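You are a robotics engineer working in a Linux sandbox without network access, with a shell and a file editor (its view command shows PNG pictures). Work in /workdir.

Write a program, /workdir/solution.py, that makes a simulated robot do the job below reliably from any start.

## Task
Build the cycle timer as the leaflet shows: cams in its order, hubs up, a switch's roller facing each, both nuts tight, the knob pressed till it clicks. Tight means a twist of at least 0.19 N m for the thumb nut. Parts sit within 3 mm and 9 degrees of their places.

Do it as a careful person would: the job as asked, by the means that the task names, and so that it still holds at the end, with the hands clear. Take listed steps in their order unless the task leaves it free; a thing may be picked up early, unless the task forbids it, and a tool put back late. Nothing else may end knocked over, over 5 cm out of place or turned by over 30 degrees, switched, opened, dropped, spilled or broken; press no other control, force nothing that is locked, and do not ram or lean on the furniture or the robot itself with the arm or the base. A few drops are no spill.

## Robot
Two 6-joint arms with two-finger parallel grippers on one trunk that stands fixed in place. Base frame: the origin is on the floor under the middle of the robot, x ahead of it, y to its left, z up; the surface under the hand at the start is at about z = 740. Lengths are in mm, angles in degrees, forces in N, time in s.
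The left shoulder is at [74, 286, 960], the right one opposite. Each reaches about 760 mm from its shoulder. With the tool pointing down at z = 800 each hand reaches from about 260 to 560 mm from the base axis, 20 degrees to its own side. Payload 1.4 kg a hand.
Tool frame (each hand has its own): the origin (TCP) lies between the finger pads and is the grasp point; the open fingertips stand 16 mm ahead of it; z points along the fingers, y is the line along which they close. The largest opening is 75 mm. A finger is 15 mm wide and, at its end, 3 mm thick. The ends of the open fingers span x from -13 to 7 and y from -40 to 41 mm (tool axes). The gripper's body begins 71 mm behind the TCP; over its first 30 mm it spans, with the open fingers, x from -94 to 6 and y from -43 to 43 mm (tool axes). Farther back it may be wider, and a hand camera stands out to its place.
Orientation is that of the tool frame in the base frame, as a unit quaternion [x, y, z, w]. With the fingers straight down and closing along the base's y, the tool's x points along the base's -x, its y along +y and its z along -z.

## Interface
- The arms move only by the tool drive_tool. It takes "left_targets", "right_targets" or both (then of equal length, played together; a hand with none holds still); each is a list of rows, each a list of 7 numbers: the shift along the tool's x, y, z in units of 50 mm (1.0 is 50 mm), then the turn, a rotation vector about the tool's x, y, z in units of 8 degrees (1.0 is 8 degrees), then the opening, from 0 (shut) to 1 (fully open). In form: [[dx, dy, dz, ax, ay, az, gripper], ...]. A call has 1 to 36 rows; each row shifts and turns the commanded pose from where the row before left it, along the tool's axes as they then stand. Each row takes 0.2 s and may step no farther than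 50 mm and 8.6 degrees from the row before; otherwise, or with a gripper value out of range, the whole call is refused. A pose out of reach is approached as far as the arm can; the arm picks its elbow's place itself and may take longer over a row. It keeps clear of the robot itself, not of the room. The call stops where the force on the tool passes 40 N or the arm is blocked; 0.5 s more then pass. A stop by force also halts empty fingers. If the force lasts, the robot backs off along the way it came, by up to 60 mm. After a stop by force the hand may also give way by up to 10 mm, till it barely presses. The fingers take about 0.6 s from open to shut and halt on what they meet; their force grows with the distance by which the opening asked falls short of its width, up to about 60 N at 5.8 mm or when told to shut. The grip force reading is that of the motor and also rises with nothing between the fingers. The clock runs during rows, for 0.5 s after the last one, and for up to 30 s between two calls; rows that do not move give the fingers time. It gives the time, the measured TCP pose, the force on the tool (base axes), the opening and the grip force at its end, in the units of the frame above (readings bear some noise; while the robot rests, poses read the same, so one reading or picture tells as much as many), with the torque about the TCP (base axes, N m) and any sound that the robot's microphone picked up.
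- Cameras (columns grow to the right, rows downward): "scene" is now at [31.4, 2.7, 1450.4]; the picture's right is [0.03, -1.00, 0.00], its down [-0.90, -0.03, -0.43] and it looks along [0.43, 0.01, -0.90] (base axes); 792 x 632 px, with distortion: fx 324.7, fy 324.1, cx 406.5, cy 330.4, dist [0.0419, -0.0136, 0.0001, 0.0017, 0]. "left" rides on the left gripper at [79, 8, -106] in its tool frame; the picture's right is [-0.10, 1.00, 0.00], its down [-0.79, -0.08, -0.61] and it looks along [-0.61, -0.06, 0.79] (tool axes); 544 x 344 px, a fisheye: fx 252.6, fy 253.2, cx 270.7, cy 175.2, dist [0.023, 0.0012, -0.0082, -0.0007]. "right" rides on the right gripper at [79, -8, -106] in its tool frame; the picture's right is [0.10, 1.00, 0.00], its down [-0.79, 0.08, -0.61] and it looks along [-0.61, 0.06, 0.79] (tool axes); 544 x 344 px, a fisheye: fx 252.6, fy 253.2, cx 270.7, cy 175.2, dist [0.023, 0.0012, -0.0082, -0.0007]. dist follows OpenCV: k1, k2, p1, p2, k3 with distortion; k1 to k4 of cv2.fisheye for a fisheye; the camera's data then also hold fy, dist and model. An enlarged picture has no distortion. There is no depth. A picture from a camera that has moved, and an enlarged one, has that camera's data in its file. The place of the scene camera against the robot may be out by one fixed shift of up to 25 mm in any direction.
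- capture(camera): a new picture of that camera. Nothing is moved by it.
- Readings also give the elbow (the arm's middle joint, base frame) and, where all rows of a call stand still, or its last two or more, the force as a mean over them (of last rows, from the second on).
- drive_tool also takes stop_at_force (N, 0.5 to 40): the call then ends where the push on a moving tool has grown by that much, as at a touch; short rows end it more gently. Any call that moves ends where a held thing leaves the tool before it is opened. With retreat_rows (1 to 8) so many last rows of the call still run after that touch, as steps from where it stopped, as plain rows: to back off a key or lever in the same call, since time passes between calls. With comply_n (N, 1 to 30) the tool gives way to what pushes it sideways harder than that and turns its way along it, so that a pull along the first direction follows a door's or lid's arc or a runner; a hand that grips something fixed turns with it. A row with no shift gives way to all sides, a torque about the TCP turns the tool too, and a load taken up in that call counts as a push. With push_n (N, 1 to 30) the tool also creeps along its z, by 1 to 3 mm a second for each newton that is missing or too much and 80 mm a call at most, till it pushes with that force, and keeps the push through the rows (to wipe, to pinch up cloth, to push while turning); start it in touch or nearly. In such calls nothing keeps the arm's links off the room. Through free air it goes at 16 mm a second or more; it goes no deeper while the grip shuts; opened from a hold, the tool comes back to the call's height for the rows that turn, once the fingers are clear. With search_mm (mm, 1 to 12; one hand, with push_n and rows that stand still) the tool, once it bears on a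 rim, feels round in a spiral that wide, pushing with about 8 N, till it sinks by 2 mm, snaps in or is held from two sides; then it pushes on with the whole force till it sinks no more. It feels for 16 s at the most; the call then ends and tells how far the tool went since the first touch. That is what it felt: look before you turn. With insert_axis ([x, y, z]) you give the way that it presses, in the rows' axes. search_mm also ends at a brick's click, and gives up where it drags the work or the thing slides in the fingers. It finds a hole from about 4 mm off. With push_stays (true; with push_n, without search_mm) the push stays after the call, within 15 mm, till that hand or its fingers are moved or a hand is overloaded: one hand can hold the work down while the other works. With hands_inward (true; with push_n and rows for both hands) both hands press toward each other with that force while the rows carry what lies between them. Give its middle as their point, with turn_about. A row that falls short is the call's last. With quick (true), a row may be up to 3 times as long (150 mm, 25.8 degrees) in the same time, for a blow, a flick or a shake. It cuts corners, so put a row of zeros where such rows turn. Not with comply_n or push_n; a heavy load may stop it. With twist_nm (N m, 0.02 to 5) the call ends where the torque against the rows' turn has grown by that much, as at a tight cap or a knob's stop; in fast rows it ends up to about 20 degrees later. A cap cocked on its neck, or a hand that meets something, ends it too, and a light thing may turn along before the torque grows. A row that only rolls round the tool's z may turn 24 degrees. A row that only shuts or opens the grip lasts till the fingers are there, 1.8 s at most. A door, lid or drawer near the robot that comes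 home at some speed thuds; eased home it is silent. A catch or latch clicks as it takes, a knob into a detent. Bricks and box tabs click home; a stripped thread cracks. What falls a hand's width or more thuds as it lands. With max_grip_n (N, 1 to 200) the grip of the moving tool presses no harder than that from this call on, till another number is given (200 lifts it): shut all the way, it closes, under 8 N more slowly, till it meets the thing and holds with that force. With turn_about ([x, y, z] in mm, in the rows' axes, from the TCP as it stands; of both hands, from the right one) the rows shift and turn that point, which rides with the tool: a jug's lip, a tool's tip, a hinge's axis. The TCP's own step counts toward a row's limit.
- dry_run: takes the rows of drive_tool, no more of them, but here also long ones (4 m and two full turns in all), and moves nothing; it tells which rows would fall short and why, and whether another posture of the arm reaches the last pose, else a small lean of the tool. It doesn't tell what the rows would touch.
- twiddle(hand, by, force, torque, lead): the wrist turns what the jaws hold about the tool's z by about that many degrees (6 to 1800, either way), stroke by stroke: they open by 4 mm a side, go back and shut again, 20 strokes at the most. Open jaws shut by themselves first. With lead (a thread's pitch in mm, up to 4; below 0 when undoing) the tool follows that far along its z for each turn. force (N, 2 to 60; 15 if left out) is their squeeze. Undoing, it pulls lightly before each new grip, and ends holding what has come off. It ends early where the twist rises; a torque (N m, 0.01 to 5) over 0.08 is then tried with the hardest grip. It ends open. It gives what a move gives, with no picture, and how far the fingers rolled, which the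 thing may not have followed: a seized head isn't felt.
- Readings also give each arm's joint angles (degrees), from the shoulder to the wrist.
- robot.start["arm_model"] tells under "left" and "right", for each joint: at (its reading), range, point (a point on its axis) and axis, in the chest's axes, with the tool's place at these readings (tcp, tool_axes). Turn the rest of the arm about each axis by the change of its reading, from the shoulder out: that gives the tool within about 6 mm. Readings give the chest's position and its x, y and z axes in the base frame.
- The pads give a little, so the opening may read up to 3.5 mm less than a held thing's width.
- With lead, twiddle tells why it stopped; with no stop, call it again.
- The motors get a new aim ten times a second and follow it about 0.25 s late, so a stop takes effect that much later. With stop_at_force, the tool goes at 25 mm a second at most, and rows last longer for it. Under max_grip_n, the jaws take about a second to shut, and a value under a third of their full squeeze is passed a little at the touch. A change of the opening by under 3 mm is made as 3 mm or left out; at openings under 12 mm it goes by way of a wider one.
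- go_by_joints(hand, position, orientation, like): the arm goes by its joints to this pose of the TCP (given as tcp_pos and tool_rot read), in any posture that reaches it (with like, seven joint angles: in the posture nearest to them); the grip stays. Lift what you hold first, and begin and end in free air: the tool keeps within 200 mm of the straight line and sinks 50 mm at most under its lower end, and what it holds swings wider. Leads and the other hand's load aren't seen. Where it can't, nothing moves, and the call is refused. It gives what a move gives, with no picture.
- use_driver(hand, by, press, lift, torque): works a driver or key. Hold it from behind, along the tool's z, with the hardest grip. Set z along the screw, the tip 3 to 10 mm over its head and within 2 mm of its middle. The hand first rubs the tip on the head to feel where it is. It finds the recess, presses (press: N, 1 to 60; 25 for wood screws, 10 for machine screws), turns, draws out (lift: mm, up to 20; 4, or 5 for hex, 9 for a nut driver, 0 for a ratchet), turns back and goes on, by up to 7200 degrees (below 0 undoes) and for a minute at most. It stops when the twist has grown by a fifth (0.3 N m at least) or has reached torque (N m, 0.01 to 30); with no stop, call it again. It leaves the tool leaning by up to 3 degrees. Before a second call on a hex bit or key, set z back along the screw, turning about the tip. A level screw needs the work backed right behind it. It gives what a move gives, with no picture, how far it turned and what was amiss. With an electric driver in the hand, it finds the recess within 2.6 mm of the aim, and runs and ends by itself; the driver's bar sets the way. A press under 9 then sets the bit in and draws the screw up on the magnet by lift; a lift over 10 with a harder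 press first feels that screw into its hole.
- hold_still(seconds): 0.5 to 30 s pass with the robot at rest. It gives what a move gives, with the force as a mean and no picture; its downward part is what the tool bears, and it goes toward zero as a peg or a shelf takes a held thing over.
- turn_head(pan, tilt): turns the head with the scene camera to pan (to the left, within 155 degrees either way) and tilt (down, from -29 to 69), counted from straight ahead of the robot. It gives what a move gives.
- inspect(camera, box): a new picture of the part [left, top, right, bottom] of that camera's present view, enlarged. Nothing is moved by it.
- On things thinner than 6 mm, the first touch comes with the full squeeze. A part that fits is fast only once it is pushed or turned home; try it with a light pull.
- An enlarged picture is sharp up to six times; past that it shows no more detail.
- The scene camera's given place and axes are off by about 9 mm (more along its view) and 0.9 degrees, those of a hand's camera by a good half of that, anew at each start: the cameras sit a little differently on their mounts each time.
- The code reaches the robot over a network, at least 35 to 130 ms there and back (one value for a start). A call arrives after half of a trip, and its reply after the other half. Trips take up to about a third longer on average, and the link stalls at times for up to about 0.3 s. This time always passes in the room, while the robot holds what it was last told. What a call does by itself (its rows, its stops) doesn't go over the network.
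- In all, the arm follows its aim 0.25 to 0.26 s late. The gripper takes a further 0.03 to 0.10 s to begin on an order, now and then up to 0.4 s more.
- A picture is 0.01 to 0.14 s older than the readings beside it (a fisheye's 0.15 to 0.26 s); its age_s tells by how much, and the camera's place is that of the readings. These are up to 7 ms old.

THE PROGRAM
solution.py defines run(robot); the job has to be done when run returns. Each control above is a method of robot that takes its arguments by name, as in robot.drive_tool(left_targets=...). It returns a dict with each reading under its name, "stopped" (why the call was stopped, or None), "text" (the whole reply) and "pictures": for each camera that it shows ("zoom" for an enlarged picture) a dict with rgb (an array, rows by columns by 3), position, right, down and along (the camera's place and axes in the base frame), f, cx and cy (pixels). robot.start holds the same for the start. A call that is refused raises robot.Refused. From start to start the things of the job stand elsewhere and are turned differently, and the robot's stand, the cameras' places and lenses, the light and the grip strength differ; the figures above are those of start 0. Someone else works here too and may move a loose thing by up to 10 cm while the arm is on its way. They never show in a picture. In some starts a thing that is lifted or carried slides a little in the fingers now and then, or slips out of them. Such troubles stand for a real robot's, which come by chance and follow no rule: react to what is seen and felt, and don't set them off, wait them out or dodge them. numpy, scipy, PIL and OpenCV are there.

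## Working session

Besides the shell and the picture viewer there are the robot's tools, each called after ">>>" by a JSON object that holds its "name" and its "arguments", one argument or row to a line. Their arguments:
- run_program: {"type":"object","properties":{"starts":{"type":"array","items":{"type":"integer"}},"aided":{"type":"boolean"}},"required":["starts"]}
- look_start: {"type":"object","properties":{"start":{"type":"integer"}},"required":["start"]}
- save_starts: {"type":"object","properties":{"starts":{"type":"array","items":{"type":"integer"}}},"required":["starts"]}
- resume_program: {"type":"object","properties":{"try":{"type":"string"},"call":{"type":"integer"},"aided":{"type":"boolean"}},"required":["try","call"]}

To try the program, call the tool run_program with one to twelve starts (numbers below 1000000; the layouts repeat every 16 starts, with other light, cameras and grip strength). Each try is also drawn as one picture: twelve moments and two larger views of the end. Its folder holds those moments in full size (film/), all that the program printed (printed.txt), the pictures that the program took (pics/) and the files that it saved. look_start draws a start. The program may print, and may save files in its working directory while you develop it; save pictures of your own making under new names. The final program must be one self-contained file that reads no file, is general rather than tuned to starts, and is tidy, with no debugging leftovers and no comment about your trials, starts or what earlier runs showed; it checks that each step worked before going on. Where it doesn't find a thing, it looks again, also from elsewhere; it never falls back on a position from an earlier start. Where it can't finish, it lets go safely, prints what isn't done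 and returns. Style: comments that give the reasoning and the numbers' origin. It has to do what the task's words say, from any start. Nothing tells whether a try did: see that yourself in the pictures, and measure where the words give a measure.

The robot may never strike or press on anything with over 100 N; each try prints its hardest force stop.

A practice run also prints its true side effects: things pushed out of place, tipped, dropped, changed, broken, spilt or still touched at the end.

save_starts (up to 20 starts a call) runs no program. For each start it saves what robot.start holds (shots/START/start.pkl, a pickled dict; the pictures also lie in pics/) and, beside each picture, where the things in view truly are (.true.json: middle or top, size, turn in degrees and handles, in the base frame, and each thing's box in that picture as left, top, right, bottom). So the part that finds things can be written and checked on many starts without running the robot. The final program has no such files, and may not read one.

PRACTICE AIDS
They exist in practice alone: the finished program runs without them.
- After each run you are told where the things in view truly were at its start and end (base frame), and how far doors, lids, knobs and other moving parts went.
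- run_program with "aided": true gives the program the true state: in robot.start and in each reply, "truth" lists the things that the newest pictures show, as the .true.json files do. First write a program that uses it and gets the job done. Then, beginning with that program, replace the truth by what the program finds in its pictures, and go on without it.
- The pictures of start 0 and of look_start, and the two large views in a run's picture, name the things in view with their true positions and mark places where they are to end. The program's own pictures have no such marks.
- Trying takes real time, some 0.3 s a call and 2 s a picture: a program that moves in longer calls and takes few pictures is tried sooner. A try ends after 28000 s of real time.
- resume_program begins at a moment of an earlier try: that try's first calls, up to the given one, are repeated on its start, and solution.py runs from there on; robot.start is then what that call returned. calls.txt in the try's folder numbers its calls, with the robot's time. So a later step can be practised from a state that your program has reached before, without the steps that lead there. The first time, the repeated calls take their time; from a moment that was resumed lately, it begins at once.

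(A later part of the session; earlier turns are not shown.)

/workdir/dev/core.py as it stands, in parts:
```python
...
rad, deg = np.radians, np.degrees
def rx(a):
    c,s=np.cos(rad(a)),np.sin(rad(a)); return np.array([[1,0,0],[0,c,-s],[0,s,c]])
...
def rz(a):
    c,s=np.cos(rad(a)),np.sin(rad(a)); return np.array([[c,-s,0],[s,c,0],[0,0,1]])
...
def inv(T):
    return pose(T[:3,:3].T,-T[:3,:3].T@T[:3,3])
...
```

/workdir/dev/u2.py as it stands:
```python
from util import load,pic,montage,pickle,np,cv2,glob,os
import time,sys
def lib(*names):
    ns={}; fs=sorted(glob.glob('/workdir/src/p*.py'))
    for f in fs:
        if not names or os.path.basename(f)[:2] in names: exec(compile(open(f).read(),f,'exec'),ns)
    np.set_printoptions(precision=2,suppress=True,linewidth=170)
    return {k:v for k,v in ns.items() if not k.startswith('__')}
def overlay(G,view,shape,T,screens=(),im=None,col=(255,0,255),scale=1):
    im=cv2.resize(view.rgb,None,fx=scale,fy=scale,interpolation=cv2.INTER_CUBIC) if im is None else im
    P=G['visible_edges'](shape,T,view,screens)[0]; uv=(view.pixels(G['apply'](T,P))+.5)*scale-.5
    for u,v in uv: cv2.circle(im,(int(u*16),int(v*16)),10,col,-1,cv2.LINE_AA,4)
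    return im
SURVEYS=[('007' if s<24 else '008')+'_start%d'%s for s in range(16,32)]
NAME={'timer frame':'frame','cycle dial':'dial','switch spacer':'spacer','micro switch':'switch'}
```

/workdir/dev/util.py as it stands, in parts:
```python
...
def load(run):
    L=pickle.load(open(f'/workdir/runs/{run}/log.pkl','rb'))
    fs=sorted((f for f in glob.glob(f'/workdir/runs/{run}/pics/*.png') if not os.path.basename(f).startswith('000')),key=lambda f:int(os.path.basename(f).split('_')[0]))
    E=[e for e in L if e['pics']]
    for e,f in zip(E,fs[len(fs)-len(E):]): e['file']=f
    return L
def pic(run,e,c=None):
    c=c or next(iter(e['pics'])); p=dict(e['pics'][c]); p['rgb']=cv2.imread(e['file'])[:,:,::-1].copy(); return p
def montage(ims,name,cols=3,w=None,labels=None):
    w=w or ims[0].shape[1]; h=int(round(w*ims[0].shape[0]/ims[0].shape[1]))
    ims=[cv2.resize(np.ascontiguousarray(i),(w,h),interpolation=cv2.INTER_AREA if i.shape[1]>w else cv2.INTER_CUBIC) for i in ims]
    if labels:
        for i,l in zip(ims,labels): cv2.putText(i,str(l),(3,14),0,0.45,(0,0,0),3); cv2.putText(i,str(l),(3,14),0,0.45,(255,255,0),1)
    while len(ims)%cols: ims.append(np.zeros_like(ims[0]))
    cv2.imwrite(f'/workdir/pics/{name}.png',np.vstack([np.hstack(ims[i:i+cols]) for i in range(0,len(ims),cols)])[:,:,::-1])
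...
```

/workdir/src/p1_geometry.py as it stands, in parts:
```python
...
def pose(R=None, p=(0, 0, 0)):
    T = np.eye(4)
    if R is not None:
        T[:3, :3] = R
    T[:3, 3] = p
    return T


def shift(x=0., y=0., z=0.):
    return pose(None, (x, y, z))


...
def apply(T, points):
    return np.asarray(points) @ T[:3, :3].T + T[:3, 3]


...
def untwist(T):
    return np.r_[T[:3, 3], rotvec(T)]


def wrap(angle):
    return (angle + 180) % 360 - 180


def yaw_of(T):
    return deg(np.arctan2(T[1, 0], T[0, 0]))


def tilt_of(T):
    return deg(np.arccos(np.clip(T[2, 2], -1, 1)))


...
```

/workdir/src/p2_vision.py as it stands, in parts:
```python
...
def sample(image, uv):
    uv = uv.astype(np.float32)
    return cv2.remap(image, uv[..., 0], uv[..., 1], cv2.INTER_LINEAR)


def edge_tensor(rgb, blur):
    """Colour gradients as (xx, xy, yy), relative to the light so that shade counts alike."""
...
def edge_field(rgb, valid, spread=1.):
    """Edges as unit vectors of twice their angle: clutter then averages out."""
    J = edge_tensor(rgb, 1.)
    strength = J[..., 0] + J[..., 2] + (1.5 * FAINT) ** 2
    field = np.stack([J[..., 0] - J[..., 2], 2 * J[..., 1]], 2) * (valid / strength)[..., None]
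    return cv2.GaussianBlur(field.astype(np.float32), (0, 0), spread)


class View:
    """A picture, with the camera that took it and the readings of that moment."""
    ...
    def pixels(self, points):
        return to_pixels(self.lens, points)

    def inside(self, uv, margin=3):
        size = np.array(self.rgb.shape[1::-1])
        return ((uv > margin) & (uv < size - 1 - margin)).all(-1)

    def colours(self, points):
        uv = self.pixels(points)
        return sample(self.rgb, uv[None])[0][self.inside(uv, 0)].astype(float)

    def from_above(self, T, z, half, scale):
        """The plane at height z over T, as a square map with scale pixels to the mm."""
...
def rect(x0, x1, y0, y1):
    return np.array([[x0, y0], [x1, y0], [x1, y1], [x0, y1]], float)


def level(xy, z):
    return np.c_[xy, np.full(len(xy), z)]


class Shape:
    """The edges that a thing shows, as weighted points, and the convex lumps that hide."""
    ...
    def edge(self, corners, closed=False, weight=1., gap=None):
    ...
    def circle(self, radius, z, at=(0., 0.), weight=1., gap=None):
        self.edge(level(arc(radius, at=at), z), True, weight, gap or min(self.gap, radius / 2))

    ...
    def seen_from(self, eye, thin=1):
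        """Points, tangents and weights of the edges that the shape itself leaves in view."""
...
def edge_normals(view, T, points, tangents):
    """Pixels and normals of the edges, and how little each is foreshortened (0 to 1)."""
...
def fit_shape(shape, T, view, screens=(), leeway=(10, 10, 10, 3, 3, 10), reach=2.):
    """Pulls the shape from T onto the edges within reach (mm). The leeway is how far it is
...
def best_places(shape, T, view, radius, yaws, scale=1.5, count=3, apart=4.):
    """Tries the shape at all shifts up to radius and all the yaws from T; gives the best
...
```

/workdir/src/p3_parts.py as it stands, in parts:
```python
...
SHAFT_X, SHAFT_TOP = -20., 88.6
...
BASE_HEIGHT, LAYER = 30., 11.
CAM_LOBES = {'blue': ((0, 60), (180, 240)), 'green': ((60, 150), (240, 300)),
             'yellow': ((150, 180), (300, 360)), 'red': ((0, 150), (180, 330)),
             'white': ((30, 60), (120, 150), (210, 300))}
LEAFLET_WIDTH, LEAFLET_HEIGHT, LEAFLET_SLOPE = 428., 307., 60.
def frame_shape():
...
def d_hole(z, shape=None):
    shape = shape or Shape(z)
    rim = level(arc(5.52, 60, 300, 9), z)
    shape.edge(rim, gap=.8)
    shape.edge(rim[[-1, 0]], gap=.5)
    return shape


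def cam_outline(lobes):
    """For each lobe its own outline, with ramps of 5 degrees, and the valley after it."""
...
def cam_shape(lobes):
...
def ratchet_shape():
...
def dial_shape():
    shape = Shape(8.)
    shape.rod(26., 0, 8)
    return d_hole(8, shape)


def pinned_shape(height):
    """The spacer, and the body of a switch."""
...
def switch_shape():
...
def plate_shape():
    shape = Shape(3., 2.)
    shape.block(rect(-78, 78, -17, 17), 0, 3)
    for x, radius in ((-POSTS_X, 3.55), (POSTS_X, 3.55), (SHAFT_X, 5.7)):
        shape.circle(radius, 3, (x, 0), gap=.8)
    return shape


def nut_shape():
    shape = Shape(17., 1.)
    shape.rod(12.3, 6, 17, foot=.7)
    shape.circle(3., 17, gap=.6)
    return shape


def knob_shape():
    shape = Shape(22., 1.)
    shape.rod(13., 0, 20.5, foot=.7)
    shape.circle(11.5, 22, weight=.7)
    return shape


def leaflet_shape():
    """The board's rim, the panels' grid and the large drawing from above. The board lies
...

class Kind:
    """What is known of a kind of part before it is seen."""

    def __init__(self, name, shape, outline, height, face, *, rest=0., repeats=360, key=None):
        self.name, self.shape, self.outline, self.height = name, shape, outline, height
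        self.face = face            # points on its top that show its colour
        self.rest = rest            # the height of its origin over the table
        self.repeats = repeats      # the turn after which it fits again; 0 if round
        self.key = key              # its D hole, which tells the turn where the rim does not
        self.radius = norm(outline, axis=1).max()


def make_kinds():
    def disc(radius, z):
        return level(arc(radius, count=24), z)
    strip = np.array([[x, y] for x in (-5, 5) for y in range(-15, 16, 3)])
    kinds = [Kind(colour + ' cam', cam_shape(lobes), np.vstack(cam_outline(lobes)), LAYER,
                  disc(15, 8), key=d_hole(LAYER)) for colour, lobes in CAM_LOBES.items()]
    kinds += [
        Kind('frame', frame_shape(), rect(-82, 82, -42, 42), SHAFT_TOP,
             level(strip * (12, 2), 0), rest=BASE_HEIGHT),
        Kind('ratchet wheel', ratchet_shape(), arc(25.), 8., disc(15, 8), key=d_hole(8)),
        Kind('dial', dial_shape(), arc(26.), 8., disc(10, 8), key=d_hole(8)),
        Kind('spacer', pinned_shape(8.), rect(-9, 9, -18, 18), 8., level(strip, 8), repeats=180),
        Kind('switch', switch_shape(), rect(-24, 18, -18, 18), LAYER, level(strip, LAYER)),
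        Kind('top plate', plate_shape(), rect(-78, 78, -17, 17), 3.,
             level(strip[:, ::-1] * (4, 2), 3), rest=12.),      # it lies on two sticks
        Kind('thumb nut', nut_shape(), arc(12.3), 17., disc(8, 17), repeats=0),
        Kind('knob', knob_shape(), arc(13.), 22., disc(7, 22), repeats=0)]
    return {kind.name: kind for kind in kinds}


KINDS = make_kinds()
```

```bash
cd /workdir; python - <<'EOF'
import re
s=open('src/p3_parts.py').read()
a=s.index('class Kind:')
s=s[:a]+'''class Kind:
    """What is known of a kind of part before it is seen."""

    def __init__(self, name, shape, outline, height, face, colour, *, count=1, rest=0.,
                 repeats=360, key=None, rim=None):
        self.name, self.shape, self.outline, self.height = name, shape, outline, height
        self.face = face            # points on its top that show its colour
        self.colour = colour        # logs of red/green, blue/green and brightness, less the table's
        self.count = count
        self.rest = rest            # the height of its origin over the table
        self.repeats = repeats      # the turn after which it fits again; 0 if round
        self.key = key              # its D hole, which tells the turn where the rim does not
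        self.rim = rim              # for a disc, its plain round outline
        self.radius = norm(outline, axis=1).max()
        self.scale = 1. if self.radius < 50 else .4     # pixels to the mm in a search


def make_kinds():
    def ring(radius, z):
        return level(arc(radius, count=24), z)

    def disc(radius):
        shape = Shape(8.)
        shape.rod(radius, 0, 8)
        return shape
    strip = np.array([[x, y] for x in (-5, 5) for y in range(-15, 16, 3)])
    tints = {'blue': (-.6, .7, -.5), 'green': (-.8, -.45, -.55), 'yellow': (.08, -1., -.25),
             'red': (1., 0, -.65), 'white': (-.05, .13, .2)}
    kinds = [Kind(name + ' cam', cam_shape(lobes), np.vstack(cam_outline(lobes)), LAYER,
                  ring(15, 8), tints[name], key=d_hole(LAYER)) for name, lobes in CAM_LOBES.items()]
    kinds += [
        Kind('frame', frame_shape(), rect(-82, 82, -42, 42), SHAFT_TOP,
             level(strip * (12, 2), 0), (-.08, .14, -.15), rest=BASE_HEIGHT),
        Kind('ratchet wheel', ratchet_shape(), arc(25.), 8., ring(15, 8), (-.08, .17, -.4),
             key=d_hole(8), rim=disc(24.2)),
        Kind('dial', dial_shape(), arc(26.), 8., ring(10, 8), (-.03, .02, .15),
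             key=d_hole(8), rim=disc(26.)),
        Kind('spacer', pinned_shape(8.), rect(-9, 9, -18, 18), 8., level(strip, 8),
             (.43, -.42, -.55), repeats=180),
        Kind('switch', switch_shape(), rect(-24, 18, -18, 18), LAYER, level(strip, LAYER),
             (-.06, .16, -1.2), count=5),
        Kind('top plate', plate_shape(), rect(-78, 78, -17, 17), 3.,
             level(strip[:, ::-1] * (4, 2), 3), (.07, -.44, -.3), rest=12.),    # on two sticks
        Kind('thumb nut', nut_shape(), arc(12.3), 17., ring(8, 17), (.12, -.66, -.4),
             count=2, repeats=0),
        Kind('knob', knob_shape(), arc(13.), 22., ring(7, 22), (-.06, .14, -1.3), repeats=0)]
    return {kind.name: kind for kind in kinds}


KINDS = make_kinds()


# ---------------------------------------------------------------------------- recognising

def colour_misfit(kind, T, view):
    """How far the colour at T is from the kind's; up to 1 is usual. The table around it is
    the reference, which takes out the light's cast and most of any shade."""
    own = view.colours(apply(T, kind.face))
    table = view.colours(apply(T, level(arc(kind.radius + 12), -kind.rest)))
    if min(len(own), len(table)) < 5:
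        return np.inf
    c = np.log((np.median(own, 0) + 8) / (np.median(table, 0) + 8))
    expected = np.array(kind.colour)
    spread = np.r_[[.14 + .3 * norm(expected[:2])] * 2, .9]     # shade's edge may cross it
    return norm((np.array([c[0] - c[1], c[2] - c[1], c.mean()]) - expected) / spread)


def turns_of(kind, within=180., coarse=1.):
    """Yaws to try, spaced so that the rim moves by about three pixels of the search."""
    if kind.rim or not kind.repeats:
        return [0.]
    step = coarse * deg(3 / kind.scale / kind.radius)
    within = min(within, kind.repeats / 2)
    return np.arange(-int(within / step), int(within / step) + 1) * step


def recognise(kind, T, view, radius, turn=180., screens=(), leeway=(5, 5, 8, 2, 2, 6)):
    """The best fit of the kind within radius and turn of T, and its merit."""
    def fitted(start, reach=2.5 / kind.scale):
        fit = fit_shape(kind.shape, start, view, screens, leeway, reach)
        fit.merit = fit.score
        if kind.key and turn > 20:
            fit.merit += .5 * fit_shape(kind.key, fit.T, view, screens, [.3] * 6, .5).score
        return fit
    scale = 1.5 * kind.scale
    places = best_places(kind.rim or kind.shape, T, view, radius, turns_of(kind, turn), scale)
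    if not kind.rim:
        starts = [place for _, place in places]
        return max(map(fitted, starts), key=lambda fit: fit.merit)
    centre = fit_shape(kind.rim, places[0][1], view, screens, leeway, 2.5).T
    places = best_places(kind.key, centre, view, .8, np.arange(-turn, turn, 4.), 4., count=2)
    # The ratchet's teeth repeat every 10 degrees, so the hole has to settle the turn first.
    keys = [fit_shape(kind.key, place, view, screens, (.4, .4, .2, .2, .2, 8), .7) for _, place in places]
    return fitted(max(keys, key=lambda fit: fit.score).T, 1.)


def spot_parts(view, patch, half, kinds, screens=()):
    """All that looks like one of the kinds on a square of the table about patch (a pose in
    the camera's axes), as (merit, kind, fit)."""
    found = []
    for kind in kinds:
        for match, T in best_places(kind.rim or kind.shape, patch @ shift(z=kind.rest), view, half,
                                    turns_of(kind, coarse=1.6), kind.scale, kind.count + 4, 30.):
            if match > .2 and colour_misfit(kind, T, view) < 1.6:
                fit = recognise(kind, T, view, 4 / kind.scale, 180., screens, (5, 5, 8, 1, 1, 6))
                misfit = colour_misfit(kind, fit.T, view)
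                if fit.score > .35 and misfit < 1.3 and fit.count > .6 * len(
                        kind.shape.seen_from(inv(fit.T)[:3, 3])[0]):
                    found.append((fit.score - .15 * misfit, kind, fit))
    return found


'''
open('src/p3_parts.py','w').write(s)
EOF
cd dev; cat > t14.py <<'EOF'
from u2 import *
G=lib('p1','p2','p3'); globals().update(G)
for r in SURVEYS[int(sys.argv[1])::2]:
    t0=time.time(); L=load(r); tiles=[View(pic(r,e),'scene') for e in L if e['note']=='tile']; truth=next(e['reply']['truth'] for e in L if e['note']=='wide')
    cen=[(x,y) for x in (310,630) for y in (-285,85,455)]; F=[]
    for v,c in zip(tiles,cen):
        for m,k,f in spot_parts(v,inv(v.given_pose)@shift(*c,740),210,KINDS.values()): F.append((m,k,v.given_pose@f.T))
    got=[];rest=[]
    for m,k,W in sorted(F,key=lambda a:-a[0]):
        if any(norm(W[:2,3]-g[2][:2,3])<25 for g in got): continue
        (got if sum(g[1] is k for g in got)<k.count else rest).append((m,k,W))
    fr=next(g for g in got if g[1].name=='frame')[2]; tf=truth[0]; X=pose(rz(tf['yaw']),[*tf['centre'][:2],770])@inv(pose(rz(yaw_of(fr)),fr[:3,3])); out=[]
    for t in truth:
        k=KINDS[NAME.get(t['name'],t['name'])]; c=[(norm((X@g[2])[:2,3]-t['centre'][:2]),g) for g in got if g[1] is k]
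        d,g=min(c,key=lambda a:a[0]) if c else (99,None)
        if d>15: out.append('MISS %s %s'%(k.name,t['centre'][:2]))
        elif k.repeats and abs((yaw_of(X@g[2])-t['yaw']+k.repeats/2)%k.repeats-k.repeats/2)>6: out.append('yaw %s %.0f'%(k.name,wrap(yaw_of(X@g[2])-t['yaw'])))
    lo=sorted(got,key=lambda g:g[0])[:2]
    print(r[-2:],len(got),'%.0fs'%(time.time()-t0),out,'low',[(g[1].name,round(float(g[0]),2),g[2][:2,3].round().tolist()) for g in lo if g[0]<.5],'rest',[(g[1].name,round(float(g[0]),2)) for g in rest[:2]])
EOF
export OMP_NUM_THREADS=1; (python t14.py 0 > o0 2>&1 &  python t14.py 1 > o1 2>&1; wait; cat o0 o1)
```

```text
16 18 52s [] low [] rest [('thumb nut', 0.43), ('top plate', 0.41)]
18 18 51s [] low [('ratchet wheel', 0.48, [335.0, 81.0])] rest [('thumb nut', 0.53), ('thumb nut', 0.44)]
20 17 46s ['MISS ratchet wheel [439.0, 210.0]', 'MISS switch [337.0, -70.0]', 'MISS dial [370.0, 515.0]'] low [('frame', 0.4, [509.0, 182.0]), ('yellow cam', 0.44, [624.0, 375.0])] rest [('thumb nut', 0.48), ('thumb nut', 0.46)]
22 17 47s ['MISS ratchet wheel [430.0, 297.0]', 'MISS white cam [472.0, 386.0]', 'MISS dial [357.0, 516.0]'] low [('dial', 0.5, [425.0, 312.0])] rest [('thumb nut', 0.53), ('thumb nut', 0.53)]
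24 18 52s [] low [('knob', 0.31, [656.0, 64.0])] rest [('thumb nut', 0.54), ('thumb nut', 0.5)]
26 17 47s ['MISS ratchet wheel [518.0, 416.0]', 'MISS dial [309.0, 507.0]'] low [('frame', 0.49, [509.0, 151.0])] rest [('thumb nut', 0.53), ('thumb nut', 0.51)]
28 18 44s ['MISS blue cam [612.0, 355.0]'] low [('knob', 0.4, [389.0, 343.0])] rest [('thumb nut', 0.47), ('thumb nut', 0.46)]
30 17 48s ['MISS yellow cam [182.0, 202.0]'] low [] rest [('thumb nut', 0.49), ('thumb nut', 0.4)]
17 18 53s [] low [] rest [('thumb nut', 0.5), ('thumb nut', 0.44)]
19 18 49s [] low [] rest [('thumb nut', 0.57), ('thumb nut', 0.52)]
21 18 46s ['yaw top plate 179'] low [('knob', 0.47, [585.0, 454.0])] rest [('thumb nut', 0.49), ('thumb nut', 0.47)]
23 18 48s [] low [] rest [('thumb nut', 0.54), ('thumb nut', 0.51)]
25 18 49s [] low [] rest [('thumb nut', 0.56), ('thumb nut', 0.52)]
27 17 47s ['MISS ratchet wheel [195.0, 192.0]', 'MISS white cam [210.0, 581.0]', 'MISS dial [169.0, 451.0]'] low [('knob', 0.3, [623.0, 375.0]), ('dial', 0.35, [375.0, -199.0])] rest [('thumb nut', 0.52), ('thumb nut', 0.45)]
29 18 44s [] low [('ratchet wheel', 0.5, [216.0, 242.0])] rest [('thumb nut', 0.49), ('thumb nut', 0.47)]
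31 18 48s [] low [] rest [('top plate', 0.49), ('top plate', 0.47)]
```

```bash
cd /workdir; cat >> src/p3_parts.py <<'EOF'
def leaflet_pose(x, y, yaw, table):
    """The board with its foot at x, y, leaning back toward yaw."""
    return pose(rz(yaw - 90) @ rx(LEAFLET_SLOPE), (x, y, table + 1))


def spot_leaflet(view, camera, table):
    """The leaflet's fit in a wide picture. It is the largest patch of fine print, and from
    there its outline is tried at all places and turns nearby."""
    shape, back = leaflet_shape(), inv(camera)
    J = edge_tensor(view.rgb, .7)
    both_ways = J[..., 0] + J[..., 2] - np.hypot(J[..., 0] - J[..., 2], 2 * J[..., 1])
    paper = cv2.dilate(view.rgb.min(2), np.ones((7, 7))) > .75 * np.percentile(view.rgb.min(2), 97)
    J = cv2.GaussianBlur(J, (0, 0), 2.)
    both_ways = J[..., 0] + J[..., 2] - np.hypot(J[..., 0] - J[..., 2], 2 * J[..., 1])
    print_ = cv2.GaussianBlur((np.minimum(both_ways, .02) * paper).astype(np.float32), (0, 0), view.f / 12)
    middle = leaflet_pose(0, 0, 0, table) @ (0, LEAFLET_HEIGHT / 2, 0, 1)
    grid = level(np.mgrid[300:1200:10, -700:800:10].reshape(2, -1).T, middle[2])
    centre = grid[np.argmax(sample(print_, view.pixels(apply(back, grid))[None])[0]), :2]
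    field = edge_field(view.rgb, np.ones(view.rgb.shape[:2]), 1.5)
    spots = level(np.mgrid[-80:81:8, -80:81:8].reshape(2, -1).T + centre, 0)
    tried = []
    for yaw in range(-70, 71, 2):
        at = leaflet_pose(*(-rz(yaw) @ middle[:3])[:2], yaw, table)
        _, normal, _ = edge_normals(view, back @ shift(*centre) @ at, shape.points, shape.tangents)
        angle = 2 * np.arctan2(normal[:, 1], normal[:, 0])
        seen = sample(field, view.pixels(apply(back, apply(at, shape.points) + spots[:, None])))
        scores = (seen[..., 0] * np.cos(angle) + seen[..., 1] * np.sin(angle)) @ shape.weights
        tried.append((scores.max(), back @ shift(*spots[np.argmax(scores)]) @ at))
    tried.sort(key=lambda entry: -entry[0])
    fits = [fit_shape(shape, T, view, (), (15, 15, 15, 2, 3, 3), 12.) for _, T in tried[:5]]
    return max(fits, key=lambda fit: fit.score)


def read_cam_order(view, T):
    """Steps 3 to 7 each show their cam in the top right corner of the panel. Gives the
    cams' names from the bottom up, or None if the colours leave a doubt."""
    spot = level(np.vstack([arc(2.5, count=8), arc(5., count=16)]) * (1, .6), 0)
    tints = []
    for step in range(3, 8):
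        row, column = divmod(step - 1, 5)
        icon = T @ shift(-135.5 + 82.3 * column, 266 - 89.7 * row)
        own, paper = view.colours(apply(icon, spot)), view.colours(apply(icon, spot + (-55, -16, 0)))
        if min(len(own), len(paper)) < len(spot):
            return None
        c = np.log((np.median(own, 0) + 8) / (np.percentile(paper, 80, axis=0) + 8))
        tints.append([c[0] - c[1], c[2] - c[1]])
    printed = {'blue': (-.55, .7), 'green': (-.75, -.55), 'yellow': (.25, -1.1), 'red': (1.1, 0.),
               'white': (0., -.05)}
    orders = sorted((norm(np.array(tints) - [printed[name] for name in order]), order)
                    for order in permutations(printed))
    if orders[0][0] > .8 * orders[1][0]:
        return None
    return [name + ' cam' for name in orders[0][1]]


EOF
cd dev; cat > t15.py <<'EOF'
from u2 import *
G=lib('p1','p2','p3'); globals().update(G); ims=[]
for r in SURVEYS:
    t0=time.time(); L=load(r); v=View(pic(r,next(e for e in L if e['note']=='wide')),'scene'); f=spot_leaflet(v,v.given_pose,740); W=v.given_pose@f.T
    print(r[-2:],'%.2f %.1fs'%(f.score,time.time()-t0),W[:3,3],'%.1f %.1f'%(yaw_of(W)+90,tilt_of(W)),[n[0] for n in read_cam_order(v,f.T) or []])
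EOF
python t15.py
cat > t16.py <<'EOF'
from u2 import *
G=lib('p1','p2','p3'); globals().update(G); ims=[]
for s,xy in ((20,(439,210)),(20,(337,-70)),(20,(540,174)),(22,(430,297)),(22,(472,386)),(26,(518,416)),(26,(485,150)),(28,(612,355)),(24,(656,64)),(28,(389,343)),(21,(585,454)),(18,(335,81))):
    r=SURVEYS[s-16]; L=load(r); tiles=[View(pic(r,e),'scene') for e in L if e['note']=='tile']; W=pose(rz(-90),[*xy,745])
    v=max(tiles,key=lambda v:min(*(u:=v.pixels(apply(inv(v.given_pose),W[:3,3]))),*([792,632]-u)))
    ims.append(v.from_above(inv(v.given_pose)@W,0,100,1.5)[0][::-1])
montage(ims,'a',4,labels=[20,20,20,22,22,26,26,28,24,28,21,18])
EOF
python t16.py
```

```text
16 0.50 2.2s [574.53 135.62 729.09] 27.9 59.9 []
17 0.30 1.7s [676.4  138.61 735.37] 1.5 59.8 []
18 0.47 1.7s [707.08  10.66 741.51] -26.8 59.9 []
19 0.32 2.1s [665.86 161.66 736.54] -2.7 59.8 []
20 0.51 1.6s [660.8  132.42 745.88] 0.7 59.8 []
21 0.80 2.1s [693.32 120.19 719.85] 1.0 60.5 ['b', 'g', 'y', 'r', 'w']
22 0.22 1.9s [667.26 337.98 740.85] -23.5 60.1 []
23 0.62 1.8s [623.33 163.56 738.37] -5.6 59.4 []
24 0.83 1.8s [624.39 172.13 735.67] -3.0 60.4 ['b', 'g', 'y', 'r', 'w']
25 0.35 1.6s [647.26  93.57 739.1 ] -9.8 59.8 []
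26 0.42 1.9s [718.53 267.35 736.69] 10.6 60.2 []
27 0.46 1.8s [468.52 471.37 735.66] 45.8 60.2 []
28 0.48 1.7s [658.84  93.29 736.11] -0.2 59.7 []
29 0.54 1.8s [589.07 104.14 735.93] 10.0 60.3 []
30 0.48 1.6s [518.09 287.29 740.76] 30.8 60.2 []
31 0.35 1.8s [671.62 100.29 738.05] -2.6 59.8 []
```

View /workdir/pics/a.png

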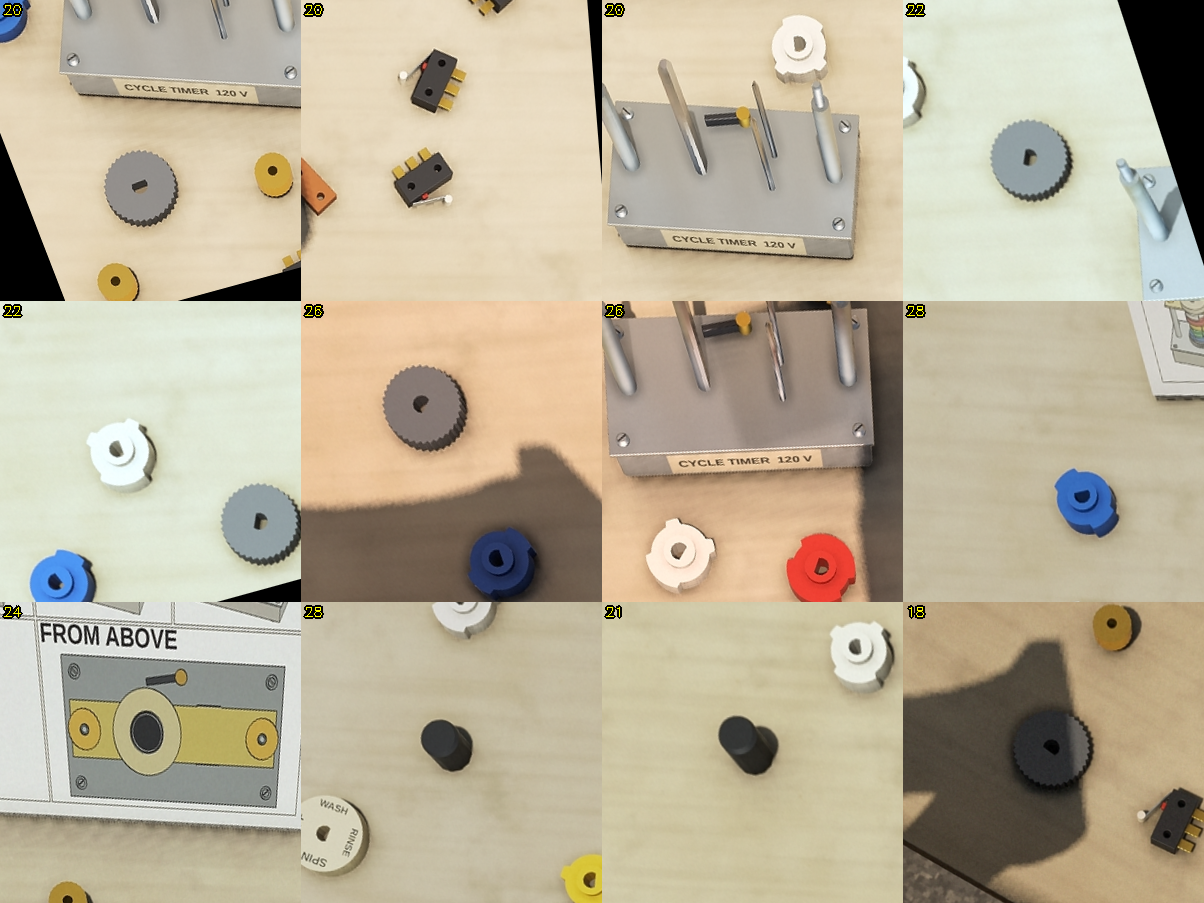

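```bash
cd /workdir; python - <<'EOF'
s=open('src/p3_parts.py').read()
a=s.index('class Kind:'); b=s.index('def read_cam_order')
s=s[:a]+'''class Kind:
    """What is known of a kind of part before it is seen."""

    def __init__(self, name, shape, outline, height, face, colour, *, count=1, rest=0.,
                 repeats=360, key=None, disc=False, rough=None):
        self.name, self.shape, self.outline, self.height = name, shape, outline, height
        self.face = face            # points on its top that show its colour
        self.colour = colour        # logs of red/green, blue/green and brightness, less the table's
        self.count = count
        self.rest = rest            # the height of its origin over the table
        self.repeats = repeats      # the turn after which it fits again; 0 if round
        self.key = key              # its D hole
        self.disc = disc            # whether only the hole tells how it is turned
        self.rough = rough or (shape, repeats)      # a plainer shape for the first search
        self.radius = norm(outline, axis=1).max()
        self.scale = 1. if self.radius < 50 else .4     # pixels to the mm in a search


def make_kinds():
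    def ring(radius, z):
        return level(arc(radius, count=24), z)

    def discs(*rods):
        shape = Shape(8.)
        for rod in rods:
            shape.rod(*rod)
        return shape, 0
    strip = np.array([[x, y] for x in (-5, 5) for y in range(-15, 16, 3)])
    tints = {'blue': (-.6, .7, -.5), 'green': (-.8, -.45, -.55), 'yellow': (.08, -1., -.25),
             'red': (1., 0, -.65), 'white': (-.05, .13, .2)}
    any_cam = discs((18.55, 0, 8), (10., 8, LAYER))
    any_cam[0].circle(22., 8)
    kinds = [Kind(name + ' cam', cam_shape(lobes), np.vstack(cam_outline(lobes)), LAYER, ring(15, 8),
                  tints[name], key=d_hole(LAYER), rough=any_cam) for name, lobes in CAM_LOBES.items()]
    kinds += [
        Kind('frame', frame_shape(), rect(-82, 82, -42, 42), SHAFT_TOP,
             level(strip * (12, 2), 0), (-.08, .14, -.15), rest=BASE_HEIGHT),
        Kind('ratchet wheel', ratchet_shape(), arc(25.), 8., ring(15, 8), (-.08, .17, -.4),
             key=d_hole(8), disc=True, rough=discs((24.2, 0, 8))),
        Kind('dial', dial_shape(), arc(26.), 8., ring(10, 8), (-.03, .02, .15),
             key=d_hole(8), disc=True, rough=discs((26., 0, 8))),
        Kind('spacer', pinned_shape(8.), rect(-9, 9, -18, 18), 8., level(strip, 8),
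             (.43, -.42, -.55), repeats=180),
        Kind('switch', switch_shape(), rect(-24, 18, -18, 18), LAYER, level(strip, LAYER),
             (-.06, .16, -1.2), count=5, rough=(pinned_shape(LAYER), 180)),
        Kind('top plate', plate_shape(), rect(-78, 78, -17, 17), 3.,
             level(strip[:, ::-1] * (4, 2), 3), (.07, -.44, -.3), rest=12.),    # on two sticks
        Kind('thumb nut', nut_shape(), arc(12.3), 17., ring(8, 17), (.12, -.66, -.4),
             count=2, repeats=0),
        Kind('knob', knob_shape(), arc(13.), 22., ring(7, 22), (-.06, .14, -1.3), repeats=0)]
    return {kind.name: kind for kind in kinds}


KINDS = make_kinds()


# ---------------------------------------------------------------------------- recognising

def colour_misfit(kind, T, view):
    """How far the colour at T is from the kind's; up to 1 is usual. The table around it is
    the reference, which takes out the light's cast and most of any shade."""
    own = view.colours(apply(T, kind.face))
    table = view.colours(apply(T, level(arc(kind.radius + 12), -kind.rest)))
    if min(len(own), len(table)) < 5:
        return np.inf
    c = np.log((np.median(own, 0) + 8) / (np.median(table, 0) + 8))
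    expected = np.array(kind.colour)
    spread = np.r_[[.14 + .3 * norm(expected[:2])] * 2, .9]     # a shadow's edge may cross it
    return norm((np.array([c[0] - c[1], c[2] - c[1], c.mean()]) - expected) / spread)


def turns(kind, repeats, within=180., pixels=3.):
    """Yaws to try, spaced so that the rim moves by so many pixels of the search."""
    step = deg(pixels / kind.scale / kind.radius)
    count = int(min(within, repeats / 2) / step)
    return np.arange(-count, count + 1) * step


def round_search_scale(kind):
    """Coarse enough to blur a disc's teeth into a circle."""
    return .55 if kind.disc else kind.scale


def recognise(kind, T, view, radius, turn=180., screens=(), leeway=(5, 5, 8, 2, 2, 6)):
    """The best fit of the kind within radius and turn of T."""
    if kind.disc:
        rim = kind.rough[0]
        place = best_places(rim, T, view, radius, [0.], round_search_scale(kind))[0][1]
        place = fit_shape(rim, place, view, screens, leeway, 3.).T
        # The ratchet's teeth repeat every 10 degrees, so the hole has to settle the turn first.
        keys = [fit_shape(kind.key, start, view, screens, (.4, .4, .2, .2, .2, 8), .7) for _, start
                in best_places(kind.key, place, view, 1., np.arange(-turn, turn + 1, 4.), 4.)]
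        return fit_shape(kind.shape, max(keys, key=lambda fit: fit.score).T, view, screens, leeway, 1.)
    places = best_places(kind.shape, T, view, radius, turns(kind, kind.repeats, turn), 1.5 * kind.scale)
    fits = [fit_shape(kind.shape, start, view, screens, leeway, 2.5 / kind.scale)
            for match, start in places if match > .6 * places[0][0]] or [fit_shape(kind.shape, T, view)]

    def merit(fit):     # two of the cams look the same after half a turn, but for the hole
        if not kind.key or len(fits) == 1:
            return fit.score
        return fit.score + .5 * fit_shape(kind.key, fit.T, view, screens, [.3] * 6, .5).score
    return max(fits, key=merit)


def spot_parts(view, patch, half, kinds, screens=(), ignore=lambda T: False):
    """All that looks like one of the kinds on a square of the table about patch (a pose in
    the camera's axes), as (merit, kind, fit)."""
    found, peaks = [], {}
    for kind in kinds:
        shape, repeats = kind.rough
        if shape not in peaks:
            peaks[shape] = best_places(shape, patch @ shift(z=kind.rest), view, half,
                                       turns(kind, repeats, pixels=4.5), round_search_scale(kind),
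                                       16 if kind.radius < 50 else 3, 25.)
        likely = [T for match, T in peaks[shape]
                  if match > .15 and not ignore(T) and colour_misfit(kind, T, view) < 1.5]
        for T in likely[:kind.count + 2]:
            fit = recognise(kind, T, view, 5 / kind.scale, 180., screens, (5, 5, 8, 1, 1, 6))
            misfit = colour_misfit(kind, fit.T, view)
            whole = len(kind.shape.seen_from(inv(fit.T)[:3, 3])[0])
            if fit.score > .35 and misfit < 1.3 and fit.count > .6 * whole:
                found.append((fit.score - .15 * misfit, kind, fit))
    return found


def leaflet_pose(x, y, yaw, table):
    """The board with its foot at x, y, leaning back toward yaw."""
    return pose(rz(yaw - 90) @ rx(LEAFLET_SLOPE), (x, y, table + 1))


def spot_leaflet(view, camera, table):
    """The leaflet's fit in a wide picture. It is the largest patch of print on white; about
    there it is tried at all places and turns, by where it bears ink and where it is blank."""
    grey = view.rgb.min(2).astype(np.float32)
    paper = cv2.morphologyEx(grey, cv2.MORPH_CLOSE, np.ones((int(view.f / 25),) * 2))
    ink = (1 - grey / (paper + 1)) * (paper / np.percentile(paper, 98)) ** 2
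    back, middle = inv(camera), apply(leaflet_pose(0, 0, 0, table), (0, LEAFLET_HEIGHT / 2, 0))
    grid = level(np.mgrid[300:1200:10, -700:800:10].reshape(2, -1).T, middle[2])
    density = sample(cv2.GaussianBlur(ink, (0, 0), view.f / 10), view.pixels(apply(back, grid))[None])
    spots = level(np.mgrid[-120:121:6, -120:121:6].reshape(2, -1).T + grid[np.argmax(density), :2], 0)
    corners = np.array([[-205.5 + 82.3 * (i % 5), 275 - 89.5 * (i // 5)] for i in range(11)])
    inked = np.vstack([corners + (5, -9), corners + (71, -9), [[x, 290] for x in range(-195, -20, 18)]])
    blank = np.vstack([corners + (15, -22), corners + (76, -25), [[x, 290] for x in range(10, 190, 18)]])
    marks, ink = level(np.vstack([inked, blank]), 0), cv2.GaussianBlur(ink, (0, 0), 1.3)
    tried = []
    for yaw in np.arange(-70, 71, 2.):
        at = leaflet_pose(*(-rz(yaw) @ middle)[:2], yaw, table)
        seen = np.minimum(sample(ink, view.pixels(apply(back, apply(at, marks) + spots[:, None]))), .3)
        scores = seen[:, :len(inked)].mean(1) - 1.5 * seen[:, len(inked):].mean(1)
        tried.append((scores.max(), back @ shift(*spots[np.argmax(scores)]) @ at))
    tried.sort(key=lambda entry: -entry[0])
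    shape = leaflet_shape()
    fits = [fit_shape(shape, T, view, (), (15, 15, 15, 2, 3, 3), 12.) for _, T in tried[:4]]
    return max(fits, key=lambda fit: fit.score)


def before_leaflet(point, leaflet):
    """Whether the eye at the origin sees this point through the leaflet's outline."""
    back = inv(leaflet)
    eye, point = back[:3, 3], apply(back, point)
    x, y, _ = eye + (point - eye) * eye[2] / (eye[2] - point[2])
    return abs(x) < LEAFLET_WIDTH / 2 and 0 < y < LEAFLET_HEIGHT and point[2] < 0


'''+s[b:]
s=s.replace('def before_leaflet','def behind_leaflet').replace("Whether the eye at the origin sees this point through the leaflet's outline.","Whether the leaflet hides this point from a camera at the origin.")
s=s.replace("    shape.rod(13., 0, 20.5, foot=.7)\n    shape.circle(11.5, 22, weight=.7)","    shape.rod(13., 0, 20.5, top=0, foot=1)\n    shape.circle(12., 22, weight=.7)")
open('src/p3_parts.py','w').write(s)
s=open('dev/t14.py').read()
s=s.replace("F=[]\n","F=[]; w=View(pic(r,next(e for e in L if e['note']=='wide')),'scene'); lf=spot_leaflet(w,w.given_pose,740); lT=lf.T; print('%.2f'%lf.score,''.join(n[0] for n in read_cam_order(w,lT) or []),end=' ')\n")
s=s.replace("210,KINDS.values())","210,KINDS.values(),ignore=lambda T:behind_leaflet(T[:3,3],inv(v.given_pose)@w.given_pose@lT))")
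s=s.replace("if d>15:","if d>25:")
open('dev/t14.py','w').write(s)
EOF
cd dev; export OMP_NUM_THREADS=1; (python t14.py 0 > o0 2>&1 &  python t14.py 1 > o1 2>&1; wait; cat o0 o1)
```

```text
0.82 bgyrw 16 17 27s ['MISS dial [195.0, 238.0]'] low [('knob', 0.42, [322.0, 291.0])] rest [('top plate', 0.4), ('top plate', 0.34)]
0.81 bgyrw 18 17 27s ['MISS ratchet wheel [332.0, 66.0]'] low [('frame', 0.49, [522.0, 162.0])] rest [('dial', 0.26), ('frame', 0.19)]
0.39  20 17 24s ['MISS ratchet wheel [439.0, 210.0]'] low [('frame', 0.4, [508.0, 182.0]), ('yellow cam', 0.44, [624.0, 375.0])] rest [('dial', 0.36), ('top plate', 0.26)]
0.79 bgyrw 22 17 27s ['MISS ratchet wheel [430.0, 297.0]', 'MISS dial [357.0, 516.0]'] low [] rest [('dial', 0.46), ('top plate', 0.35)]
0.83 bgyrw 24 17 27s ['yaw ratchet wheel 10'] low [] rest [('top plate', 0.4), ('thumb nut', 0.29)]
0.60  26 17 25s ['MISS ratchet wheel [518.0, 416.0]', 'MISS dial [309.0, 507.0]'] low [] rest [('dial', 0.41), ('top plate', 0.2)]
0.49  28 17 28s ['MISS ratchet wheel [352.0, 121.0]'] low [] rest [('top plate', 0.44), ('top plate', 0.26)]
0.82 bgyrw 30 17 24s ['MISS yellow cam [182.0, 202.0]'] low [] rest []
0.80 bgyrw 17 18 28s [] low [] rest [('top plate', 0.34), ('spacer', 0.26)]
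0.17  19 18 28s [] low [] rest [('thumb nut', 0.57), ('thumb nut', 0.52)]
0.80 bgyrw 21 17 25s ['MISS switch [389.0, -191.0]', 'yaw top plate 180'] low [('knob', 0.4, [583.0, 453.0])] rest [('spacer', 0.28), ('top plate', 0.2)]
0.82 bgyrw 23 18 24s [] low [] rest []
0.80 bgyrw 25 18 26s [] low [] rest [('frame', 0.28), ('frame', 0.22)]
0.81 bgyrw 27 14 25s ['MISS ratchet wheel [195.0, 192.0]', 'MISS white cam [210.0, 581.0]', 'MISS dial [169.0, 451.0]'] low [] rest [('top plate', 0.41), ('top plate', 0.36)]
0.79 bgyrw 29 18 26s ['yaw top plate 180'] low [('ratchet wheel', 0.49, [216.0, 242.0])] rest []
0.16  31 18 31s [] low [] rest [('top plate', 0.49), ('top plate', 0.47)]
```

```bash
cd /workdir; python - <<'EOF'
s=open('src/p3_parts.py').read()
a=s.index('def colour_misfit'); b=s.index('def turns(')
s=s[:a]+'''def colour_misfit(kind, T, view):
    """How far the colour at T is from the kind's; up to 1 is usual. Each point is compared
    with the table just beside it, which takes out the light's cast and any shadow's edge."""
    bearing = kind.face[:, :2] / norm(kind.face[:, :2], axis=1)[:, None]
    beside = level(bearing * ((bearing @ kind.outline.T).max(1)[:, None] + 10), -kind.rest)
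    uv = view.pixels(apply(T, np.stack([kind.face, beside])))
    own, table = sample(view.rgb, uv)[:, view.inside(uv, 0).all(0)] + 8.
    if len(own) < 5:
        return np.inf
    c = np.log(own / table)
    seen = np.median([c[:, 0] - c[:, 1], c[:, 2] - c[:, 1], c.mean(1)], axis=1)
    tint = .14 + .3 * norm(kind.colour[:2])
    return norm((seen - kind.colour) / (tint, tint, .45 + .3 * abs(kind.colour[2])))


'''+s[b:]
s=s.replace('''            if fit.score > .35 and misfit < 1.3 and fit.count > .6 * whole:
''','''            # A fit that has to leave the table by a twentieth of its distance is the wrong size.
            lifted = abs((inv(patch) @ fit.T)[2, 3] - kind.rest) / norm(fit.T[:3, 3])
            if fit.score > .35 and misfit < 1.3 and fit.count > .6 * whole and lifted < .05:
''')
s=s.replace("(.07, -.44, -.3), rest=12.),    # on two sticks","(.07, -.44, -.3), key=shaft_hole,\n             rest=12.),     # it lies on two sticks")
s=s.replace("    any_cam[0].circle(22., 8)\n","    any_cam[0].circle(22., 8)\n    shaft_hole = Shape(3.)\n    shaft_hole.circle(5.7, 3, (SHAFT_X, 0), gap=.8)\n")
s=s.replace("# its D hole","# its hole for the shaft").replace("two of the cams look the same","the plate and two cams look the same")
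s=s.replace("            for match, start in places if match > .6 * places[0][0]] or [fit_shape(kind.shape, T, view)]","            for match, start in places if match >= min(.6 * places[0][0], places[0][0])]")
open('src/p3_parts.py','w').write(s)
EOF
cd dev; cat > t15.py <<'EOF'
from u2 import *
G=lib('p1','p2','p3'); globals().update(G); ims=[]
for s in (20,26,28,19,31,22):
    r=SURVEYS[s-16]; L=load(r); v=View(pic(r,next(e for e in L if e['note']=='wide')),'scene'); f=spot_leaflet(v,v.given_pose,740)
    ims.append(overlay(G,v,leaflet_shape(),f.T,scale=2)[60:700,400:1200])
montage(ims,'a',3,w=540)
for s,xy in ((20,(439,210)),(22,(430,297)),(26,(518,416)),(28,(352,121)),(18,(332,66))):
    r=SURVEYS[s-16]; L=load(r); tiles=[View(pic(r,e),'scene') for e in L if e['note']=='tile']; W=pose(rz(-90),[*xy,740]); k=KINDS['ratchet wheel']
    v=max(tiles,key=lambda v:min(*(u:=v.pixels(apply(inv(v.given_pose),W[:3,3]))),*([792,632]-u))); P=inv(v.given_pose)@W
    m,T=best_places(k.rough[0],P,v,40,[0],.55)[0]; f=recognise(k,T,v,5,180,(),(5,5,8,1,1,6)); print(s,'%.2f %.2f %.2f %.2f'%(m,colour_misfit(k,T,v),f.score,colour_misfit(k,f.T,v)),untwist(inv(P)@f.T))
EOF
python t15.py
```

```text
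20 0.87 0.30 0.29 0.31 [ -5.76 -27.18  -0.38   0.16   0.16 -54.46]
22 0.80 0.36 0.44 0.36 [-14.46  -7.5    2.06   0.5   -0.35 173.33]
26 0.79 0.08 0.21 0.11 [-18.4   29.61  -0.13   0.09  -0.02 -31.36]
28 0.88 0.11 0.30 0.10 [ 21.34 -22.03   2.26   0.09  -0.01  50.08]
18 0.69 0.26 0.22 0.26 [-15.01   7.16   0.64   0.02   0.02  96.09]
```

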